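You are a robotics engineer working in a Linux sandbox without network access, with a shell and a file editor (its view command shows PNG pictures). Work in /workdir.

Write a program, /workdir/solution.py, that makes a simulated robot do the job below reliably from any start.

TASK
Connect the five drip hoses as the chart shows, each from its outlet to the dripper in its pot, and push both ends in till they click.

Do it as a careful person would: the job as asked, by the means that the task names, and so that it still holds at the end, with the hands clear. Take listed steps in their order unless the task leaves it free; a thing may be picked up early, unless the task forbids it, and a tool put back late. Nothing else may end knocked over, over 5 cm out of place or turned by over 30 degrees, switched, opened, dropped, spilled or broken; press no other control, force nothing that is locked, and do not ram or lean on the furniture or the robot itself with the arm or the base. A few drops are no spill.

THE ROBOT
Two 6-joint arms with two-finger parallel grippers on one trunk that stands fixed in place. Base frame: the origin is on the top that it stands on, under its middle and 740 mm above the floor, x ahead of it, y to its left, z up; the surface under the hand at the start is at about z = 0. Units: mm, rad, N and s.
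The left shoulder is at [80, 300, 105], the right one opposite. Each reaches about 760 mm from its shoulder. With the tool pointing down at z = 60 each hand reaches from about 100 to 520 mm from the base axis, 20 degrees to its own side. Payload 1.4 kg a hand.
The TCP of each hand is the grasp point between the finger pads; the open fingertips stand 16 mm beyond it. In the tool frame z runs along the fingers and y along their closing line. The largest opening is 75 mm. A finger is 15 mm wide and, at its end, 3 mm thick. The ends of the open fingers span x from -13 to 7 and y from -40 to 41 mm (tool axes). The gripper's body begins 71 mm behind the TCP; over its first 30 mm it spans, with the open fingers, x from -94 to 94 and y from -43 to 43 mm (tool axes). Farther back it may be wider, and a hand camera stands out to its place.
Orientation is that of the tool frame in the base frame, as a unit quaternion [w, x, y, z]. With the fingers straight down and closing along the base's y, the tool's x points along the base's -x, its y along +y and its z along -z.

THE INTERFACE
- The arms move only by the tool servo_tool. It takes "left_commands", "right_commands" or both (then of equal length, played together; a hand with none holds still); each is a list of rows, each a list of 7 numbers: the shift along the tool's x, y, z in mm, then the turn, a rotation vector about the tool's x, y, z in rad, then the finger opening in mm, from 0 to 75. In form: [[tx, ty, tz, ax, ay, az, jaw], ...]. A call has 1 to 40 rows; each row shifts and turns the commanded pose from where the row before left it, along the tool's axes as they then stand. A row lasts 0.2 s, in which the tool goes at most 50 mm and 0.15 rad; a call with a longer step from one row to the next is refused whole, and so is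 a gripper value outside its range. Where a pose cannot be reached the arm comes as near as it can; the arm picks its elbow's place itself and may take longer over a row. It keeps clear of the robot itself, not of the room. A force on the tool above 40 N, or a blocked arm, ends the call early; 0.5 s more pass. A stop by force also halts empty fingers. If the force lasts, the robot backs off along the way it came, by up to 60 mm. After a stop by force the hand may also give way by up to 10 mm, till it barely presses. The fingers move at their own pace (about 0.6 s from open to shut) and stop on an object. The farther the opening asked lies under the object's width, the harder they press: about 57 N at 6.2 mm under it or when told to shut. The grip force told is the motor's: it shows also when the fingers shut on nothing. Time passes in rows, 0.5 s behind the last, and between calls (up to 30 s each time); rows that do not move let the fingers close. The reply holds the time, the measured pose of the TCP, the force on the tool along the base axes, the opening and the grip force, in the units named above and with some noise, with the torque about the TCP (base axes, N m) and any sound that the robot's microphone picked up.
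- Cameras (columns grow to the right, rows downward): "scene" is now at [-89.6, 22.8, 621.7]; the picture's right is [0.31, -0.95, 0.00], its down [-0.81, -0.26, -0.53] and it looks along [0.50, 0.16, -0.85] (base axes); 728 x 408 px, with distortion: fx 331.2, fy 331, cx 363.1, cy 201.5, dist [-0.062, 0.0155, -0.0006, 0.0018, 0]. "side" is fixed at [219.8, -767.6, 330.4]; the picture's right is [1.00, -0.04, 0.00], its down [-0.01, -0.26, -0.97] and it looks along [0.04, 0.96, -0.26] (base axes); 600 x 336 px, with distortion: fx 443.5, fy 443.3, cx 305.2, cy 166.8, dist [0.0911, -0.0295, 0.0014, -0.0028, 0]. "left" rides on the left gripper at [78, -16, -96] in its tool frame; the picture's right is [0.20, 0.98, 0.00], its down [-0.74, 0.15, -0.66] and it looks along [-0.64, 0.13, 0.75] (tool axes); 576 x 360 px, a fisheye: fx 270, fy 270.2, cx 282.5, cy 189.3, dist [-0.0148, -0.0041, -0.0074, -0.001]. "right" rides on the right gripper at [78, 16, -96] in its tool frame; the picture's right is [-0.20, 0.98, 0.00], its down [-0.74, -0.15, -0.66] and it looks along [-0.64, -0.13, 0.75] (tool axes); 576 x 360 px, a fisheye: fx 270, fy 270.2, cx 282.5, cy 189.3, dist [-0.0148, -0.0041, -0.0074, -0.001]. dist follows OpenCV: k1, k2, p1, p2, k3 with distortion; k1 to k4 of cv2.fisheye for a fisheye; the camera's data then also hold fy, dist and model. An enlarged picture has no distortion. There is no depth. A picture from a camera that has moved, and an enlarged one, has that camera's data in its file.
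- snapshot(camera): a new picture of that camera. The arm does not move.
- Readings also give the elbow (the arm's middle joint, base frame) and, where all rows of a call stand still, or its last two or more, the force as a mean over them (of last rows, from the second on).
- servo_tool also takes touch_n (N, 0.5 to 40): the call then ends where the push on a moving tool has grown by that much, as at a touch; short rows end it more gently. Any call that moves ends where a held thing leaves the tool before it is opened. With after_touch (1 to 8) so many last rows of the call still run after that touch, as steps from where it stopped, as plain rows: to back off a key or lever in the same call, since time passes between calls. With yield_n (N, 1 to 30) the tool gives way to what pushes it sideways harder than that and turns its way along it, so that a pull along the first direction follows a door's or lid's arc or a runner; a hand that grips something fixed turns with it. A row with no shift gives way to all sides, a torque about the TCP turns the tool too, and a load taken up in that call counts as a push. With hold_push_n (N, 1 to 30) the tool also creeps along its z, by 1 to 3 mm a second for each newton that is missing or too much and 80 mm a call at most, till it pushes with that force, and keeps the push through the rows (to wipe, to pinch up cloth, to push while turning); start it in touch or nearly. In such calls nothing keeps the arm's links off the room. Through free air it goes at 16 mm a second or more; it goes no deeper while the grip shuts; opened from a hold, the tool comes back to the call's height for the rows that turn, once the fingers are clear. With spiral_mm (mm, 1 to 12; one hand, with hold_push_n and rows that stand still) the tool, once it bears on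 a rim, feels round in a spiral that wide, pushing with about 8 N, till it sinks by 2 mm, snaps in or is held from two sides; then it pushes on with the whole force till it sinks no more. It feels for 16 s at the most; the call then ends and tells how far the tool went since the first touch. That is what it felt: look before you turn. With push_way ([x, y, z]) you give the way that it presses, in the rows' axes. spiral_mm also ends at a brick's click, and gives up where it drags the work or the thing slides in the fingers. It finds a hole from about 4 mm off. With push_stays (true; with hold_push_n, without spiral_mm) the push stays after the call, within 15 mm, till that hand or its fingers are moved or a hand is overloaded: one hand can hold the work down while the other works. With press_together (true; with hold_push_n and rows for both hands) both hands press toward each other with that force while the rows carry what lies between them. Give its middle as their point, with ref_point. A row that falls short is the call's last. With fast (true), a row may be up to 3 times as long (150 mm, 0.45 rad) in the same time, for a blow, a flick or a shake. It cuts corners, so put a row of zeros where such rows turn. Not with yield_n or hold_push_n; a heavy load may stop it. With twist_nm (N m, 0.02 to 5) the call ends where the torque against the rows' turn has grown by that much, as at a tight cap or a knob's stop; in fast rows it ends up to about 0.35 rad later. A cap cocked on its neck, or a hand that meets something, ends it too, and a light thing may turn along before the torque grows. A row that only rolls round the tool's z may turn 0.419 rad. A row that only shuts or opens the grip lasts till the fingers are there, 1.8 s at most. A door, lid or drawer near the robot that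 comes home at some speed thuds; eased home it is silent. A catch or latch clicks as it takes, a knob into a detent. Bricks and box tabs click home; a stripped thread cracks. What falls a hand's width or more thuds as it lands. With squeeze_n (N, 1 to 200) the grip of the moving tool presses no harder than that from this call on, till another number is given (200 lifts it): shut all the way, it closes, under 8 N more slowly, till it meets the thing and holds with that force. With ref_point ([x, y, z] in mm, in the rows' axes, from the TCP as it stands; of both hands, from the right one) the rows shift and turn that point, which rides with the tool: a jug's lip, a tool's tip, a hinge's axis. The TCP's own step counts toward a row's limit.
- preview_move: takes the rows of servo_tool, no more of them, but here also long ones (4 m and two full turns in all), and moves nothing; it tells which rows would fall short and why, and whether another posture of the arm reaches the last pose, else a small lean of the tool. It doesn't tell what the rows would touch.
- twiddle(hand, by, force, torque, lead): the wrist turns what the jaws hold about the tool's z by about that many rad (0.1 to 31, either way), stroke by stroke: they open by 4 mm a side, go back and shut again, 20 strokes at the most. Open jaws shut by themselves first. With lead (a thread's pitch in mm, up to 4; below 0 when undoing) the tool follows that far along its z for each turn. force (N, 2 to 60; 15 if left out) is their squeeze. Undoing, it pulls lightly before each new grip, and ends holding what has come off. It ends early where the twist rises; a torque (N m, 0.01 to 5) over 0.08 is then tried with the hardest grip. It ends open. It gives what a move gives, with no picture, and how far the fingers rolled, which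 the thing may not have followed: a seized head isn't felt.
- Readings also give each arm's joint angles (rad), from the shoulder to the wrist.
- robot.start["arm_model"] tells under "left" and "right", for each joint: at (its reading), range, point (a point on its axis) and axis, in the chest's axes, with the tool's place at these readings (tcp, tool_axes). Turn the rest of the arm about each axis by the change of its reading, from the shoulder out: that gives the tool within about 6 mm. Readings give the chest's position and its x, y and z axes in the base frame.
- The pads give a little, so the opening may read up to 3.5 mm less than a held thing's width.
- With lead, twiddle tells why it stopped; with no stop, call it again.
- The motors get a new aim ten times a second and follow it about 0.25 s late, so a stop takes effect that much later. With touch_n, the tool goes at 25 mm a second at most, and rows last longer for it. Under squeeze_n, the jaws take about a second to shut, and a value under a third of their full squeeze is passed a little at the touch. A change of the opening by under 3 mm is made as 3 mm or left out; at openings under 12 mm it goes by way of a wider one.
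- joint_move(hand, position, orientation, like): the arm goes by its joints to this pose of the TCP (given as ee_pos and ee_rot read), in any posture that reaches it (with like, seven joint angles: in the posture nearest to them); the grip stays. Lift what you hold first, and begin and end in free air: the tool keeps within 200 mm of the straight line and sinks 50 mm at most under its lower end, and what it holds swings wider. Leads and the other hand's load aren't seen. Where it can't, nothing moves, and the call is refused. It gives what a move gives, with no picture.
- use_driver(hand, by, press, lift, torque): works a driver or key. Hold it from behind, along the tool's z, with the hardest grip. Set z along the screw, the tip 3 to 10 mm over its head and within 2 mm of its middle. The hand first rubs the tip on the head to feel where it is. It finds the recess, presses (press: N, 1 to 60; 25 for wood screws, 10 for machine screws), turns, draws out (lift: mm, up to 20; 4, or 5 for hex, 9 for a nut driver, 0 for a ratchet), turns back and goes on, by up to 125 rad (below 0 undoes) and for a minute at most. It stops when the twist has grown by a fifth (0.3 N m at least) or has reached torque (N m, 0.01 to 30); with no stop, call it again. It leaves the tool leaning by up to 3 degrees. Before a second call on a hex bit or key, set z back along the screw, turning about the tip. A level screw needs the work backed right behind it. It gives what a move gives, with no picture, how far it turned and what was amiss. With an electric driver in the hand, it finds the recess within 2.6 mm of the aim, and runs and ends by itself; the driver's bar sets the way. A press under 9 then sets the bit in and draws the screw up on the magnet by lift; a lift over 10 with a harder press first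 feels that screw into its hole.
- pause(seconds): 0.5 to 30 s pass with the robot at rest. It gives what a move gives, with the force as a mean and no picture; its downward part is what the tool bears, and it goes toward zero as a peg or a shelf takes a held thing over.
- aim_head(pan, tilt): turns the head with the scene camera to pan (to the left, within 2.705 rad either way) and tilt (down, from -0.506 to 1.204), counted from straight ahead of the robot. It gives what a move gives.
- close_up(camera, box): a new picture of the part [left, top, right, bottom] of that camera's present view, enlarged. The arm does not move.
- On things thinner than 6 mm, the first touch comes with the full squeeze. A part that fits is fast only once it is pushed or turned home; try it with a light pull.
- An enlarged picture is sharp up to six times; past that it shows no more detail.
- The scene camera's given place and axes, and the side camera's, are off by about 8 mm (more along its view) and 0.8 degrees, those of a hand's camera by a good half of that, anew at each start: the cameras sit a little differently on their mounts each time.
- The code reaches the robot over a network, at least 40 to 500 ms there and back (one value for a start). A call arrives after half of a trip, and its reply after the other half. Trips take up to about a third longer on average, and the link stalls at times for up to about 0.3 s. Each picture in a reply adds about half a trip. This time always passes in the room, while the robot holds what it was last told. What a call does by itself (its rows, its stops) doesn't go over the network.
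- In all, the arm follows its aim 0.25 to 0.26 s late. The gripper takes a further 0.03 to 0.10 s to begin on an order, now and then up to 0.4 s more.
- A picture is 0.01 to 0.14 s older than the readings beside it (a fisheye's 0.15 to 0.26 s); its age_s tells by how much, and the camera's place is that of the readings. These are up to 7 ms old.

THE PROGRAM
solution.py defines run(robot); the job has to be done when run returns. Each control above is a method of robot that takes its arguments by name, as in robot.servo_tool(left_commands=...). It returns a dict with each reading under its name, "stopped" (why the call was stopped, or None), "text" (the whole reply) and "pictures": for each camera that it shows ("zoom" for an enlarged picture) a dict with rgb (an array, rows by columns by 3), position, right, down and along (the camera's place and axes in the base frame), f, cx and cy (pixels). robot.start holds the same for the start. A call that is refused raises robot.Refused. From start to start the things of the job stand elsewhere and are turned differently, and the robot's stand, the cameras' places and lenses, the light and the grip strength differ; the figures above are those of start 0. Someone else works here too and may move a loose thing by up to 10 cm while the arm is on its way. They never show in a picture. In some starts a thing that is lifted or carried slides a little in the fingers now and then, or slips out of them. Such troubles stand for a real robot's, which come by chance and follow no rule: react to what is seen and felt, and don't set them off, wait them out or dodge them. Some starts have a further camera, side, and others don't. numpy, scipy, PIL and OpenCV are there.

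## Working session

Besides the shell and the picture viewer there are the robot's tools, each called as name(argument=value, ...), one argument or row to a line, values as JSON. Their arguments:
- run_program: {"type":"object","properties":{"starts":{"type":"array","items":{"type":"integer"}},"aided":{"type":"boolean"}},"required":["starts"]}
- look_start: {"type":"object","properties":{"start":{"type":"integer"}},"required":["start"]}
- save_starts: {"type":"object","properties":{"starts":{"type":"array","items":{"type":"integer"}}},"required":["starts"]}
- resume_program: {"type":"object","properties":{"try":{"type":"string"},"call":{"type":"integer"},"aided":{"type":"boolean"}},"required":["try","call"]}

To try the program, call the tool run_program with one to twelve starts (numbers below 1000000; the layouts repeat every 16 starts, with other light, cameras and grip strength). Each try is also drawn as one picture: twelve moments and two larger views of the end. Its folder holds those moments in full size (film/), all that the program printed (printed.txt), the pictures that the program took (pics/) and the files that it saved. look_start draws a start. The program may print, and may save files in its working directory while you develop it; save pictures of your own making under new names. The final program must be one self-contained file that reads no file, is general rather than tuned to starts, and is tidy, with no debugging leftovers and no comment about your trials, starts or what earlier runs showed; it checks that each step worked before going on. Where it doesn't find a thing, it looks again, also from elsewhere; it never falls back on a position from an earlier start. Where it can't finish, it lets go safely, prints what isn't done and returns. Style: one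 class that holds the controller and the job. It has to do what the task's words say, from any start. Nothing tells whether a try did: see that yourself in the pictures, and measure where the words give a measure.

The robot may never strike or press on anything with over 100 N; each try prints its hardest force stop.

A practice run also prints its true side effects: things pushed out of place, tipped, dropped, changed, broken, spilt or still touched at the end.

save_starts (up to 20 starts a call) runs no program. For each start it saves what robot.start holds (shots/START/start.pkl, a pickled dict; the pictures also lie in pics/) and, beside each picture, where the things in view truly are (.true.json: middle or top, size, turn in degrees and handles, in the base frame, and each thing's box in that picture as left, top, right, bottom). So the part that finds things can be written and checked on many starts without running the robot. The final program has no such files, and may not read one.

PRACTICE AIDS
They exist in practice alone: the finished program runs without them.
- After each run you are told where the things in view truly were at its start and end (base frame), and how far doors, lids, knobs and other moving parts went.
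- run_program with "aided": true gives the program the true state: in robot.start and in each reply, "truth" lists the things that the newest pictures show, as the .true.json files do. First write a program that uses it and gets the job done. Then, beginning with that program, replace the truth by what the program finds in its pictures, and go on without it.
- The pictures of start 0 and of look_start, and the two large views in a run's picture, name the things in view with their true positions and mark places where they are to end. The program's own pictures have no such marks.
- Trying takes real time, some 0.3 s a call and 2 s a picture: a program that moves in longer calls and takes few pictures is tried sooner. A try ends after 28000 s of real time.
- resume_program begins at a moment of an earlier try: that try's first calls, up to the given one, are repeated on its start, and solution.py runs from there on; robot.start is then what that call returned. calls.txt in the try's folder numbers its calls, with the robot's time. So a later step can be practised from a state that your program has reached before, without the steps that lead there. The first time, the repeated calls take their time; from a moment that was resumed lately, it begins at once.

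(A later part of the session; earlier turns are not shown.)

```bash
cd /workdir; ls; wc -l src/*.py; cat dev/mk.sh; cat dev/x7.py
```

```text
__pycache__
dev
pics
runs
shots
solution.py
src
src_031
src_042
src_046
src_052
src_055
src_058
src_061
src_065
start0
tmp
   145 src/1_core.py
   240 src/2_vision.py
   165 src/3_hoses.py
    80 src/4_outlines.py
   595 src/5_motion.py
   656 src/6_job.py
  1881 total
#!/bin/bash
cd /workdir; if [ $# -gt 0 ]; then cat src/*.py dev/dbg.py "$@" > solution.py; else cat src/*.py | grep -v '#D$' > solution.py; fi; python3 -m py_compile solution.py
def run(robot):
    g=Dbg(robot)
    try: g.run()
    except Exception: g.say(traceback.format_exc()); print(traceback.format_exc()[-300:])
    g.dump()
```

```bash
cd /workdir; cat src/5_motion.py
```

```text
# Poses over the table that show the digits and icons: back from and beside the middle outlet,
# height, and the hand's heading and angle in degrees.
CALIBRATION_POSES = [(60, 230, 160, 0, 20), (120, 90, 110, 20, 50), (60, -70, 110, 10, 50),
                     (160, -70, 130, -50, 20), (180, -10, 170, -50, 60), (130, 50, 150, -70, 50),
                     (120, 100, 130, -140, -10)]
# Poses from which a hand camera searches its side of the table: x, y and the heading in degrees.
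SEARCH_POSES = [(250, 360, 10), (240, 370, -80), (220, 170, -30), (260, 150, -140)]
# The pushes that are tried in turn: the force, and the lean backward and sideways in degrees.
PUSHES = [(16, 1, 0), (28, 2, 0), (30, 4.5, 0), (30, 7, 0), (32, 3, 0), (33, 0, 0), (34, -2.5, 0),
          (35, 0, 3), (35, 3.5, 3), (35, 7, 3), (35, 9.5, 0), (35, 6, -3), (35, 2.5, -3), (35, -1, -3),
          (42, 1.5, 0), (42, 4, 0), (42, -1.5, 0), (42, 7, 0), (48, 3.5, 0), (48, 0.5, 0)]
PARKED = np.array([-0.35, -0.55, 1.25, 1.35, np.pi / 2, 0.0])     # upright, out of the head's view
# The fingers' angles to a connector's pin: two to move it, one to set it in, and one to push it.
SQUARE, PAST_SQUARE, LEAN, STEEP = 90 * DEG, 112 * DEG, 62 * DEG, 28 * DEG
GRASP = np.array([0.5, 0.0, 13.5])        # a held connector's middle, in the tool's axes
JAW, WIDE_JAW = 24.0, 44.0                # the openings to go round a connector, and to look past it
NARROW_JAW = 15.5                         # the opening to get in between it and its neighbours
PINCH, FULL_SQUEEZE = 22.0, 200.0         # in N: the squeeze that holds a hose uncrushed, and no limit
HOVER = 42.0                              # how high over a thing the hand takes its last look
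TETHER = 310.0                            # how far from its plugged end a hose's free end may be laid
LEAST_LEEWAY = (2, -1, -4, -7, -10)       # the room a hand must have, for ever more daring tries
SIDE_ROOM = 500.0                         # the arms stay within this y
LOOP_Z = 240.0                            # how high a plugged hose may loop
# How far a hand may be drawn toward the robot and up, on its way to or from a pose.
RETREATS = [(0, 70), (60, 50), (0, 150), (70, 140), (130, 90), (40, 240), (140, 200)]


def arm_shape(arm, q, jaw):
    """Balls (x, y, z, radius) that stand for the fingers, gripper, camera, wrist and forearm."""
    place, axes, joints, directions = truly(arm, q)
    finger = [(7, 3, 16), (-7, 3, 16), (7, 7, -5), (-23, 7, 0), (-39, 11, -15), (-54, 14, -25),
              (-68, 17, -34), (-84, 19, -39), (-100, 20, -44), (7, 15, -35), (7, 22, -62),
              (-47, 2, -20), (-61, 3, -30), (-76, 4, -37), (-92, 4, -42)]
    hand = [(x, side * (jaw / 2 + y), z, 0) for x, y, z in finger for side in (-1, 1)]
    hand += [(x, y, -75, 0) for x in (-94, -44, 7) for y in (-43, 0, 43)]
    hand = np.array(hand + [(*arm.eye + (7, 0, -12), 18), (40, 0, -120, 8), (-44, 0, -110, 32)], float)
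    hand[:, :3] = place + hand[:, :3] @ axes.T
    wrist = [joints[4] + directions[4] * arm.side * out for out in (0, 45, 90)]
    forearm = np.linspace(joints[3], joints[2], 4)
    return np.vstack([hand, np.column_stack([[*wrist, *forearm], np.full(7, 33.0)])])


def retreats(arm, q):
    """The readings q, and those with the hand drawn back from there, turned as little as can be.

    A hand that holds a hose would drag it about, so it only rises, and the less the shorter that is.
    """
    place, axes = forward(arm, q)[:2]
    places = [place + (-back, 0, up) for back, up in RETREATS
              if not arm.held or (back == 0 and up < arm.held.run / 2.5)]
    poses = [np.clip(inverse(arm, place, axes), *(arm.limits + (0.05, -0.05)).T) for place in places
             if length((place + axes @ WRIST_IN_TOOL - arm.base) * FLAT) > 110]
    return [q] + [pose for pose in poses if joint_room(arm, pose) > 0.04]


def gap_to_bar(balls, first, last, radius):
    """How far the nearest of these balls is from a round bar between two points."""
    points, bar = balls[:, :3] - first, np.subtract(last, first)
    feet = np.outer(np.clip(points @ bar / (bar @ bar), 0, 1), bar)
    return (length(points - feet) - balls[:, 3]).min() - radius


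def row_between(first, last, jaw):
    """The row of servo_tool that leads from one pose of the tool to another."""
    (start, axes), (end, turned) = first, last
    return [*((end - start) @ axes).tolist(), *turn_vector(axes.T @ turned).tolist(), jaw]


def new_socket(name, height, pot=None):
    """An outlet or dripper: `taken` while a connector stands in it, `plugged` once that has clicked."""
    return Bag(name=name, height=height, pot=pot, place=None, taken=False, plugged=False, failed=[])


def new_hose(colour, sockets):
    return Bag(colour=colour, sockets=sockets,
               ends=[], pieces=[], rank=0,             # what was last seen of it on the table
               snag=None, is_clear=False,              # where it runs under the manifold, if it may
               misses=[], laid=[],                     # where it was missed, and where it was laid
               draws=0, lifts=0, setbacks=0)


def unplugged(hose):
    return [socket for socket in hose.sockets if not socket.plugged]


def fixed_ends(hose):
    return [socket.place for socket in hose.sockets if socket.plugged]


def lies_near(hose, place, radius):
    return any(piece.score > SURE and length(piece.middle - place) < radius for piece in hose.pieces)


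def movable(hoses, daring):
    """The hoses with a loose end that haven't been moved about too often, the least trouble first."""
    loose = [hose for hose in hoses if len(hose.laid) < 4 + 2 * daring
             and not any(socket.taken for socket in unplugged(hose))]
    return sorted(loose, key=lambda hose: hose.setbacks + len(unplugged(hose)) / 3)


def misses(hose, thing, angle):
    """How often taking the hose at this place has gone wrong: for plugging (LEAN), or else for moving."""
    return sum(length(thing.middle - place) < 15 and (angle == LEAN) == (tried == LEAN)
               for place, tried in hose.misses)


class DripHoseJob:
    """The controller of both arms, and the job.  A step that fails raises RuntimeError."""

    def __init__(self, robot):
        self.robot = robot
        self.reply = robot.start
        self.head = Bag(name="scene", mount=np.zeros(6))
        self.arms = [self.new_arm("left", 1), self.new_arm("right", -1)]
        self.clicks = 0
        self.catches = []                              # the places where an arm was held back
        self.white = None
        self.manifold = None
        self.chart_x = None
        self.pots = {}
        self.outlets = [new_socket(f"outlet {number}", OUTLET_HEIGHT) for number in range(1, 6)]
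        self.hoses = []
        self.grid = self.maps = None

    def new_arm(self, name, side):
        start = self.robot.start
        model = start["arm_model"][name]
        arm = Bag(name=name, side=side, base=np.add(model["point"][0], start["chest position"]),
                  limits=np.array(model["range"])[JOINTS], jaw=75.0, parked=False, held=None, way_out=[],
                  stay=None,                           # its shape while it stays to hold the manifold
                  is_astray=False,                     # whether a row fell short since the command was set
                  shift=np.zeros(3), bias=np.zeros(6), sag=np.zeros(6), mount=np.zeros(6))
        arm.command, arm.view = self.joints(arm), view_of(start["pictures"][name])
        place, axes = self.pose(arm)
        arm.eye, arm.gaze = (arm.view.place - place) @ axes, axes.T @ arm.view.axes
        return arm

    def sockets(self):
        return [socket for hose in self.hoses for socket in hose.sockets]

    # ------------------------------------------------------------------ moving

    def joints(self, arm):
        """The joint angles as the motors read them."""
        axes = Rotation.from_quat(np.roll(self.reply[arm.name + "_ee_rot"], -1)).as_matrix()
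        q = inverse(arm, np.array(self.reply[arm.name + "_ee_pos"]), axes)
        return q if np.isfinite(q).all() else np.array(self.reply[arm.name + "_joint angles"])[JOINTS]

    def opening(self, arm):
        return self.reply[arm.name + "_grip_width"]

    def pose(self, arm, q=None):
        """The tool's true place and axes, now or at these readings."""
        return truly(arm, self.joints(arm) if q is None else q)[:2]

    @staticmethod
    def solve(arm, point, axes, at=np.zeros(3)):
        """The readings at which the tool's point `at` is truly at `point`, with these axes."""
        q = inverse(arm, point - axes @ at - arm.shift, axes)
        return q - joint_error(arm, q) if np.isfinite(q).all() else q

    def command(self, arm, path, jaw=None, pace=1.0, rest=0, may_stop=False, **options):
        """Leads the joints' command through the angles of `path`."""
        if min(joint_room(arm, q) for q in path) < -0.02:
            raise RuntimeError("a pose is out of reach")
        arm.jaw, arm.parked = float(arm.jaw if jaw is None else jaw), False
        rows = []
        for goal in np.clip(path, *(arm.limits + (0.004, -0.004)).T):
            fine = [forward(arm, q)[:2] for q in np.linspace(arm.command, goal, 5)]
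            count = 4 * max(max(length(b - a) / 40, length(turn_vector(p.T @ q)) / 0.125)
                            for (a, p), (b, q) in zip(fine, fine[1:]))
            poses = [forward(arm, q)[:2] for q in np.linspace(arm.command, goal, int(count / pace) + 2)]
            rows += [row_between(*pair, arm.jaw) for pair in zip(poses, poses[1:])]
            arm.command = goal
        rows += [[0.0] * 6 + [arm.jaw]] * rest
        for first in range(0, len(rows), 40):
            self.reply = self.robot.servo_tool(**{arm.name + "_commands": rows[first:first + 40]}, **options)
            heard = str(self.reply.get("heard"))
            self.clicks += "snap" in heard or "click" in heard
            if self.reply["stopped"] or "as far as the arm can" in self.reply["text"]:
                for halted in self.arms if self.reply["stopped"] else [arm]:
                    halted.command, halted.is_astray = self.joints(halted), not self.reply["stopped"]
                if may_stop or (not self.reply["stopped"] and self.strayed(arm, path[-1]) < 15):
                    return
                raise RuntimeError(f"the {arm.name} arm stopped: {self.reply['stopped'] or 'out of reach'}")

    def check_reach(self, arm, q):
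        """Asks the robot whether it would let the arm go from here to the readings q."""
        row = row_between(forward(arm, arm.command)[:2], forward(arm, q)[:2], arm.jaw)
        if "fall short" in self.robot.preview_move(**{arm.name + "_commands": [row]})["text"]:
            raise RuntimeError(f"the {arm.name} arm does not get there")

    def follow(self, arm, path, **how):
        """Moves the joints through `path`, leading each by what its friction makes it lag."""
        if arm.is_astray or self.strayed(arm, arm.command) > 25:
            self.say('NOTE resync', self.joints(arm) - arm.command, self.strayed(arm, arm.command))  #D
            self.tie(arm, self.joints(arm))
        before = [self.joints(arm), *path[:-1]]
        self.command(arm, [q + FRICTION * np.tanh((q - last) / 0.005)
                           for q, last in zip(path, before)], **how)

    def glide(self, arm, point, axes=None, at=np.zeros(3), **how):
        """Takes the tool's point `at` straight to `point`, turning evenly to `axes`."""
        place, now = self.pose(arm)
        start = place + now @ at
        twist = np.zeros(3) if axes is None else turn_vector(axes @ now.T)
        count = int(max(length(point - start) / 25, length(twist) / 0.08)) + 1
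        self.follow(arm, [self.solve(arm, start + (point - start) * t, turn(twist * t) @ now, at)
                          for t in np.arange(1, count + 1) / count], **how)

    def travel(self, arm, goal, **how):
        """Goes by the joints to `goal`; where something holds the arm back, it returns the way it came."""
        if joint_room(arm, goal) < 0:
            raise RuntimeError("a pose is out of reach")
        way = self.route(arm, self.joints(arm), goal)
        try:
            self.follow(arm, way[1:], **how)
            off = length(self.pose(arm)[0] - self.pose(arm, goal)[0])
            self.strays.append(round(off, 1))  #D
            self.say('NOTE stray', self.joints(arm) - goal, off) if off > 12 else 0  #D
            if off > 45:
                raise RuntimeError(f"the {arm.name} arm was held back")
        except RuntimeError:
            self.catches.append(self.pose(arm)[0])
            legs = [length(np.linspace(*leg, 20) - self.joints(arm)).min() for leg in zip(way, way[1:])]
            self.follow(arm, way[np.argmin(legs)::-1], pace=0.6)
            raise
        if off > 12:
            self.tie(arm, goal)

    def route(self, arm, start, goal):
        """The readings to go through from `start` to `goal`, so as to keep clearest of everything."""
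        outs, ins = ([(self.hazard(arm, q, via), via) for via in retreats(arm, q)] for q in (start, goal))
        pairs = [(out + into, first, last) for out, first in outs for into, last in ins]
        least, way = np.inf, None
        for hazard, first, last in sorted(pairs, key=lambda pair: pair[0]):
            hazard += self.hazard(arm, first, last) if hazard < least else 0
            if hazard < least:
                least, way = hazard, [start, first, last, goal]
        return way

    def hazard(self, arm, first, last):
        """The length of the way between two readings, each mm weighed by what the arm may meet there."""
        span = length((last - first) * (350, 350, 300, 200, 150, 80))
        weights = []
        for q in np.linspace(first, last, 2 * int(span / 50) + 3)[1::2]:
            balls = arm_shape(arm, q, arm.jaw)
            tip, hard = balls[0, :3], min(self.clearance(balls), self.own_room(arm, q, balls))
            weight = 1 + max(30 - hard, 0) ** 2 / 2 + max(20 - self.clearance(balls, wide=True), 0)
            if self.manifold:                          # plugged hoses loop anywhere behind its front
                back = self.from_manifold(balls[:, :3])[:, 1]
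                weight += max((np.minimum(back + 60, LOOP_Z - balls[:, 2]) + balls[:, 3]).max(), 0) / 2
            weight += sum(max(120 - length(tip - place), 0) for place in self.catches)
            if arm.held:                               # the hose is neither hoisted nor pulled taut
                stretch = max((length(tip - place) for place in arm.held.fixed), default=0)
                weight += max(tip[2] - 190, 0) + 5 * max(stretch - 0.85 * arm.held.run, 0)
            weights.append(weight)
        return span * np.mean(weights)

    def strayed(self, arm, q):
        """How far the tool is from where it would be at q, with 0.1 rad counting as 20 mm."""
        (place, axes), (goal, turned) = self.pose(arm), self.pose(arm, q)
< truncated lines 263-330 >
..."Takes the hand out of the work along its way out, as far as the joints allow."""
        place, axes = self.pose(arm)
        corners, arm.way_out = [np.zeros(3), *arm.way_out], []
        path = [self.solve(arm, place + shift, axes) for first, last in zip(corners, corners[1:])
                for shift in np.linspace(first, last, 4)[1:]]
        path = list(itertools.takewhile(lambda q: joint_room(arm, q) > 0, path))
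        if path:
            self.follow(arm, path, pace=0.6)

    def park(self, arm):
        """Swings the arm out of the head's view."""
        if not arm.parked:
            if not any(self.attempt("Parking", self.travel, arm, PARKED) for _ in range(3)):
                raise RuntimeError(f"the {arm.name} arm cannot be parked")
            self.tie(arm, PARKED)
            arm.parked, arm.stay = True, None

    def from_manifold(self, points):
        """How far the points lie to the right of, behind and above the foot of its middle outlet."""
        return (points - self.manifold.place) @ self.manifold.axes

    def room(self, arm, q, jaw, wide=False, tips=True, without=None):
        """How far the arm is from the things and from the robot itself, if it can get there."""
        if joint_room(arm, q) < -0.02:
            return -np.inf
        balls = arm_shape(arm, q, jaw)
        return min(self.clearance(balls[0 if tips else 8:], wide, without), self.own_room(arm, q, balls) - 4)

    def own_room(self, arm, q, balls):
        """How far the hand, among the arm's balls, is from the robot itself."""
        bars = [(*truly(arm, q)[2][1:3], 43),                                     # the upper arm
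                ((0, 0, 0), (-75, 0, 500), 50), ((22, 0, 0), (-40, 0, 107), 66)]  # the trunk
        for x, y, _ in (other.base for other in self.arms):                       # the arms' feet
            bars += [((x, y, 0), (x, y, 109), 62), ((x - 22, y - 71, 69), (x - 22, y + 71, 69), 63)]
        gaps = [gap_to_bar(balls[:-4], *bar) for bar in bars]
        for stay in (other.stay for other in self.arms if other is not arm and other.stay is not None):
            gaps.append((length(balls[:, None, :3] - stay[:, :3]) - balls[:, 3:] - stay[:, 3]).min() - 20)
        return min(gaps)

    def clearance(self, balls, wide=False, without=None):
        """How far these balls are from the table and what stands on it, `without` one socket's hose.

        With `wide`, the room that plants and plugged hoses take up counts too.
        """
        points, z = balls[:, :3], balls[:, 2]
        gaps = [z, SIDE_ROOM + 25 - abs(points[:, 1])]
        if self.manifold:
            along, back, _ = self.from_manifold(points).T
            slope = 0.6 * (z - DIGIT_Z) - 0.8 * (back + DIGIT_AHEAD)
            gaps.append(np.max([abs(along - 10) - 150, abs(back + 8) - 26, z - OUTLET_Z, slope], 0))
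        if self.chart_x:
            gaps.append(self.chart_x - points[:, 0])
        for pot in self.pots.values():
            away = length((points - pot.middle) * FLAT)
            gaps.append(np.maximum(away - POT_RADIUS, z - (PLANT_Z if wide else RIM_Z)))
            gaps.append(np.maximum(away - 25, z - DRIPPER_Z))
        radius, height = (55, 75) if wide else (SOCKET_RADIUS, 35)
        for socket in self.sockets():
            if socket.taken and socket is not without:
                away = length((points - socket.place) * FLAT)
                gaps.append(np.maximum(away - radius, z - socket.place[2] - height))
        return np.min(gaps - balls[:, 3])

    def bodies(self):
        """The corners of the manifold, of each pot with its plant, and of each standing connector."""
        box = [(along, back, z) for along in (-140, 140) for back, z in
               ((-34, 0), (-32, 4), (-8, OUTLET_Z), (17, OUTLET_Z), (17, 0))]
        inlet = (148, 3, 20) + (13, 9, 9) * CUBE
        ring = level(np.arange(12) * np.pi / 6)
        pot = np.vstack([ring * 36, ring * (POT_RADIUS + 2) + RIM_Z * UP, ring * 30 + PLANT_Z * UP])
        return [*(self.manifold.place + part @ self.manifold.axes.T for part in (box, inlet)),
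                *(pot + other.middle * FLAT for other in self.pots.values()),
                *(socket.place + 15 * UP + (10, 10, 25) * CUBE for socket in self.sockets() if socket.taken)]

    # ------------------------------------------------------------------ looking

    def take(self, camera, box=None):
        """A picture, or a close-up of a box in it, and the arm's readings for it."""
        q = None if camera is self.head else self.joints(camera)
        if box:
            return view_of(self.robot.close_up(camera=camera.name, box=box)["pictures"]["zoom"]), q
        camera.view = view_of(self.robot.snapshot(camera=camera.name)["pictures"][camera.name])
        return camera.view, q

    def box_round(self, camera, points):
        """The box of the camera's picture that holds all these points."""
        q = None if camera is self.head else self.joints(camera)
        pixels = project(self.corrected(camera, camera.view, q), points)
        size = np.array(camera.view.rgb.shape[1::-1])
        span = np.clip(np.ptp(pixels, axis=0), 40, size)
        corner = np.clip((pixels.min(0) + pixels.max(0) - span) / 2, 0, size - span)
        return [int(n) for n in (*corner, *corner + span)]

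    def corrected(self, camera, view, q):
        """The view from where the camera truly is."""
        place, axes = view.place, view.axes
        if q is not None:
            tool, frame = self.pose(camera, q)
            place, axes = tool + frame @ camera.eye, frame @ camera.gaze
        return placed(view, place + axes @ camera.mount[:3], axes @ turn(camera.mount[3:]))

    def look(self, camera, points=None):
        """A picture from where the camera truly is; with `points`, a close-up of them."""
        box = None if points is None else self.box_round(camera, points)
        return self.corrected(camera, *self.take(camera, box))

    def aim_head(self, pan=0.0, tilt=0.88):
        self.reply = self.robot.aim_head(pan=pan, tilt=tilt)
        return self.take(self.head)[0]

    # ------------------------------------------------------------------ getting to know the scene

    def survey(self):
        """Reads the chart, calibrates arms and cameras, and finds the sockets."""
        for arm in self.arms:
            self.command(arm, [arm.command - [0, 0.3, 0, 0, 0, 0]], pace=0.6)
            self.park(arm)
        for pan, tilt in ((0.0, 0.88), (0.0, 0.7), (0.2, 0.8), (-0.2, 0.8)):
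            whole = self.aim_head(pan, tilt)
            corners = [(x, y, DIGIT_Z) for x in (290, 490) for y in (-250, 250)]
            front = self.take(self.head, self.box_round(self.head, corners))[0]
            digits = digit_row(front)
            if digits is None:
                continue
            corners = digits[2] + [(x, y, z) for x, z in ((180, 90), (280, 320)) for y in (-240, 170)]
            back = self.take(self.head, self.box_round(self.head, corners))[0]
            chart = read_chart(back)
            if chart:
                break
        else:
            raise RuntimeError("the manifold or the chart was not found")
        self.white = white_of(whole.rgb)
        self.place_manifold(digits)
        self.calibrate(digits, front, back)
        self.aim_head()
        self.find_pots(list(POT_HUES))
        for outlet, (colour, pot) in zip(self.outlets, chart):
            self.hoses.append(new_hose(colour, [outlet, self.pots[pot].dripper]))

    def place_manifold(self, digits):
        """Places the manifold and its outlets by its five digits."""
        along = unit((digits[4] - digits[0]) * FLAT)
        back = np.cross(UP, along)
        self.manifold = Bag(place=digits.mean(0) * FLAT + DIGIT_AHEAD * back,
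                            axes=np.column_stack([along, back, UP]))
        for i, outlet in enumerate(self.outlets):
            outlet.place = self.manifold.place + PITCH * (i - 2) * along + OUTLET_Z * UP

    def find_manifold(self):
        """Looks with the head whether the manifold has been moved, as far as its digits show."""
        for reach in ((110, 220, 0), (230, 380, 0)):
            digits = digit_row(self.look(self.head, self.manifold.place + reach * CUBE))
            if digits is not None:
                break
        self.say('digits', digits is not None and digits.mean(0) * FLAT + DIGIT_AHEAD * self.manifold.axes[:, 1] - self.manifold.place)  #D
        if digits is not None:
            expected = [(PITCH * i, -DIGIT_AHEAD, DIGIT_Z) for i in (-2, 2)]
            if length(self.from_manifold(digits[[0, 4]]) - expected).max() > 9:
                self.place_manifold(digits)

    def find_pots(self, names):
        """Looks with the head for these pots, first where they last stood, and for their drippers."""
        row = self.manifold.place + (50, 0, RIM_Z)
        views = []
        for name in names:
            seen, near = 0, []
            if name in self.pots:
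                near = [self.look(self.head, self.pots[name].middle + (110, 130, 0) * CUBE)]
                rim, seen = find_pot(near, self.white, name, self.pots[name].middle, 110)
            if seen < 0.45:
                near = views = views or [self.look(self.head, row + (0, y, 0) + (130, 190, 0) * CUBE)
                                         for y in (-270, 0, 270)]
                rim, seen = find_pot(views, self.white, name, row, (230, 500))
            if seen < 0.25:
                raise RuntimeError(f"the {name} pot was not found")
            if name not in self.pots:
                self.pots[name] = Bag(middle=rim, dripper=new_socket(f"the {name} pot", DRIPPER_HEIGHT, name))
                self.pots[name].dripper.place = rim * FLAT + DRIPPER_Z * UP
            pot = self.pots[name]
            guess = (pot.dripper.place + rim - pot.middle) * FLAT + DRIPPER_Z * UP
            ring, score = max((find_ring(view, guess, 24) for view in near), key=lambda found: found[1])
            pot.middle, pot.dripper.place = rim, ring if score > 0.5 and not pot.dripper.taken else guess

    def calibrate(self, digits, *head_views):
        """Shows the digits and icons to each hand camera from several poses, and its fingertips."""
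        shots = [(self.head, view, None) for view in head_views]
        fingers = []
        for arm in self.arms:
            fingers.append(self.sight_fingers(arm))
            for back, aside, height, heading, angle in CALIBRATION_POSES:
                q = inverse(arm, self.manifold.place + (-back, arm.side * aside, height),
                            plugging(arm.side * heading * DEG, angle * DEG))
                if joint_room(arm, q) > 0.05:
                    self.travel(arm, q, jaw=0, rest=1)
                    shots.append((arm, *self.take(arm)))
            self.park(arm)
        self.adjust(digits, shots, fingers)

    def sight_fingers(self, arm):
        """The tips of the open fingers in a close-up, cleared of what lies behind them."""
        box, pictures = None, []
        for heading in arm.side * DEG * np.array([15.0, -40.0, -70.0]):
            place = arm.base * FLAT + 200 * level(heading) + 110 * UP
            self.travel(arm, inverse(arm, place, plugging(heading, 5 * DEG)), jaw=75, rest=1)
            tip = FINGER_TIP + (0, self.opening(arm) / 2, 0)
            tips = np.array([tip, tip * (1, -1, 1)])
            place, axes = self.pose(arm)
            box = box or self.box_round(arm, place + (tips * (1, 1.7, 1)) @ axes.T)
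            view, q = self.take(arm, box)
            pictures.append(view.rgb)
        view.rgb = np.max(pictures, 0)
        expected, behind = (project(self.corrected(arm, view, q), place + (tips - back) @ axes.T)
                            for back in (0, (6, 0, 32)))
        found = finger_tips(view, expected, behind)
        if found is None or length(found - expected).max() > 0.25 * view.focal[0]:
            raise RuntimeError(f"the {arm.name} camera does not show the fingertips")
        return arm, view, q, tips, found

    def adjust(self, digits, shots, fingers):
        """Fits the joints' errors, the cameras' mounts and the landmarks to all the pictures."""
        spots = [(digit_spots(view), icon_spots(view)) for _, view, _ in shots]
        icons = spots[1][1]
        names = sorted(icons, key=lambda name: -icons[name][1])
        marks = Bag(row=np.array([*digits.mean(0)[:2], azimuth_of(digits[4] - digits[0])]),
                    slip=np.zeros((5, 3)),
                    icons=np.array([on_level(shots[1][1], icons[name], 135 + 40 * i)
                                    for i, name in enumerate(names)]))
        unknowns = [(marks, "row", (20, 20, 0.05)), (marks, "slip", (0.7, 0.3, 0.3)), (marks, "icons", 40),
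                    (self.head, "mount", (7, 7, 16, 0.012, 0.012, 0.012))]
        for arm in self.arms:
            unknowns += [(arm, "shift", (7, 4, 4)), (arm, "bias", np.repeat((0.014, 0.04), 3)),
                         (arm, "sag", (0, 0.002, 0.002, 0.005, 0.005, 0)),
                         (arm, "mount", (4, 4, 9, 0.008, 0.008, 0.008))]
        first = [getattr(owner, name).copy() for owner, name, _ in unknowns]
        cuts = np.cumsum([value.size for value in first])

        def landmarks(x):
            for (owner, name, spread), value, part in zip(unknowns, first, np.split(x, cuts)):
                setattr(owner, name, value + part.reshape(value.shape) * spread)
            row = (*marks.row[:2], DIGIT_Z) + np.outer(np.arange(-2, 3) * DIGIT_PITCH, level(marks.row[2]))
            return np.vstack([row + marks.slip[:, [1, 0, 2]], marks.icons])

        def misfit(x):
            points = landmarks(x)
            errors = [project(self.corrected(*shot), points[[i for i, _ in seen]])
                      - [pixel for _, pixel in seen] for shot, seen in zip(shots, pairs) if seen]
            for arm, view, q, tips, found in fingers:
                place, axes = self.pose(arm, q)
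                errors.append((project(self.corrected(arm, view, q), place + tips @ axes.T) - found) / 2)
            errors = np.concatenate(errors).ravel()
            return np.concatenate([x, errors * (1 + (errors / soft) ** 2) ** -0.3 / 0.6])

        x = np.zeros(cuts[-1])
        for gate, soft in ((None, 8.0), (9.0, 2.0), (4.0, 1.0)):
            row = landmarks(x)[:5]
            pairs = [match_digits(project(self.corrected(*shot), row), found, gate)
                     + [(5 + names.index(name), pixel) for name, pixel in named.items()]
                     for shot, (found, named) in zip(shots, spots)]
            x = least_squares(misfit, x, max_nfev=8, diff_step=None).x
        points = landmarks(x)
        for arm in self.arms:
            if sum(i < 5 for shot, seen in zip(shots, pairs) if shot[0] is arm for i, _ in seen) < 12:
                raise RuntimeError(f"the {arm.name} arm could not be calibrated")
        self.place_manifold(points[:5])
        self.chart_x = points[5:, 0].min() - 15
```

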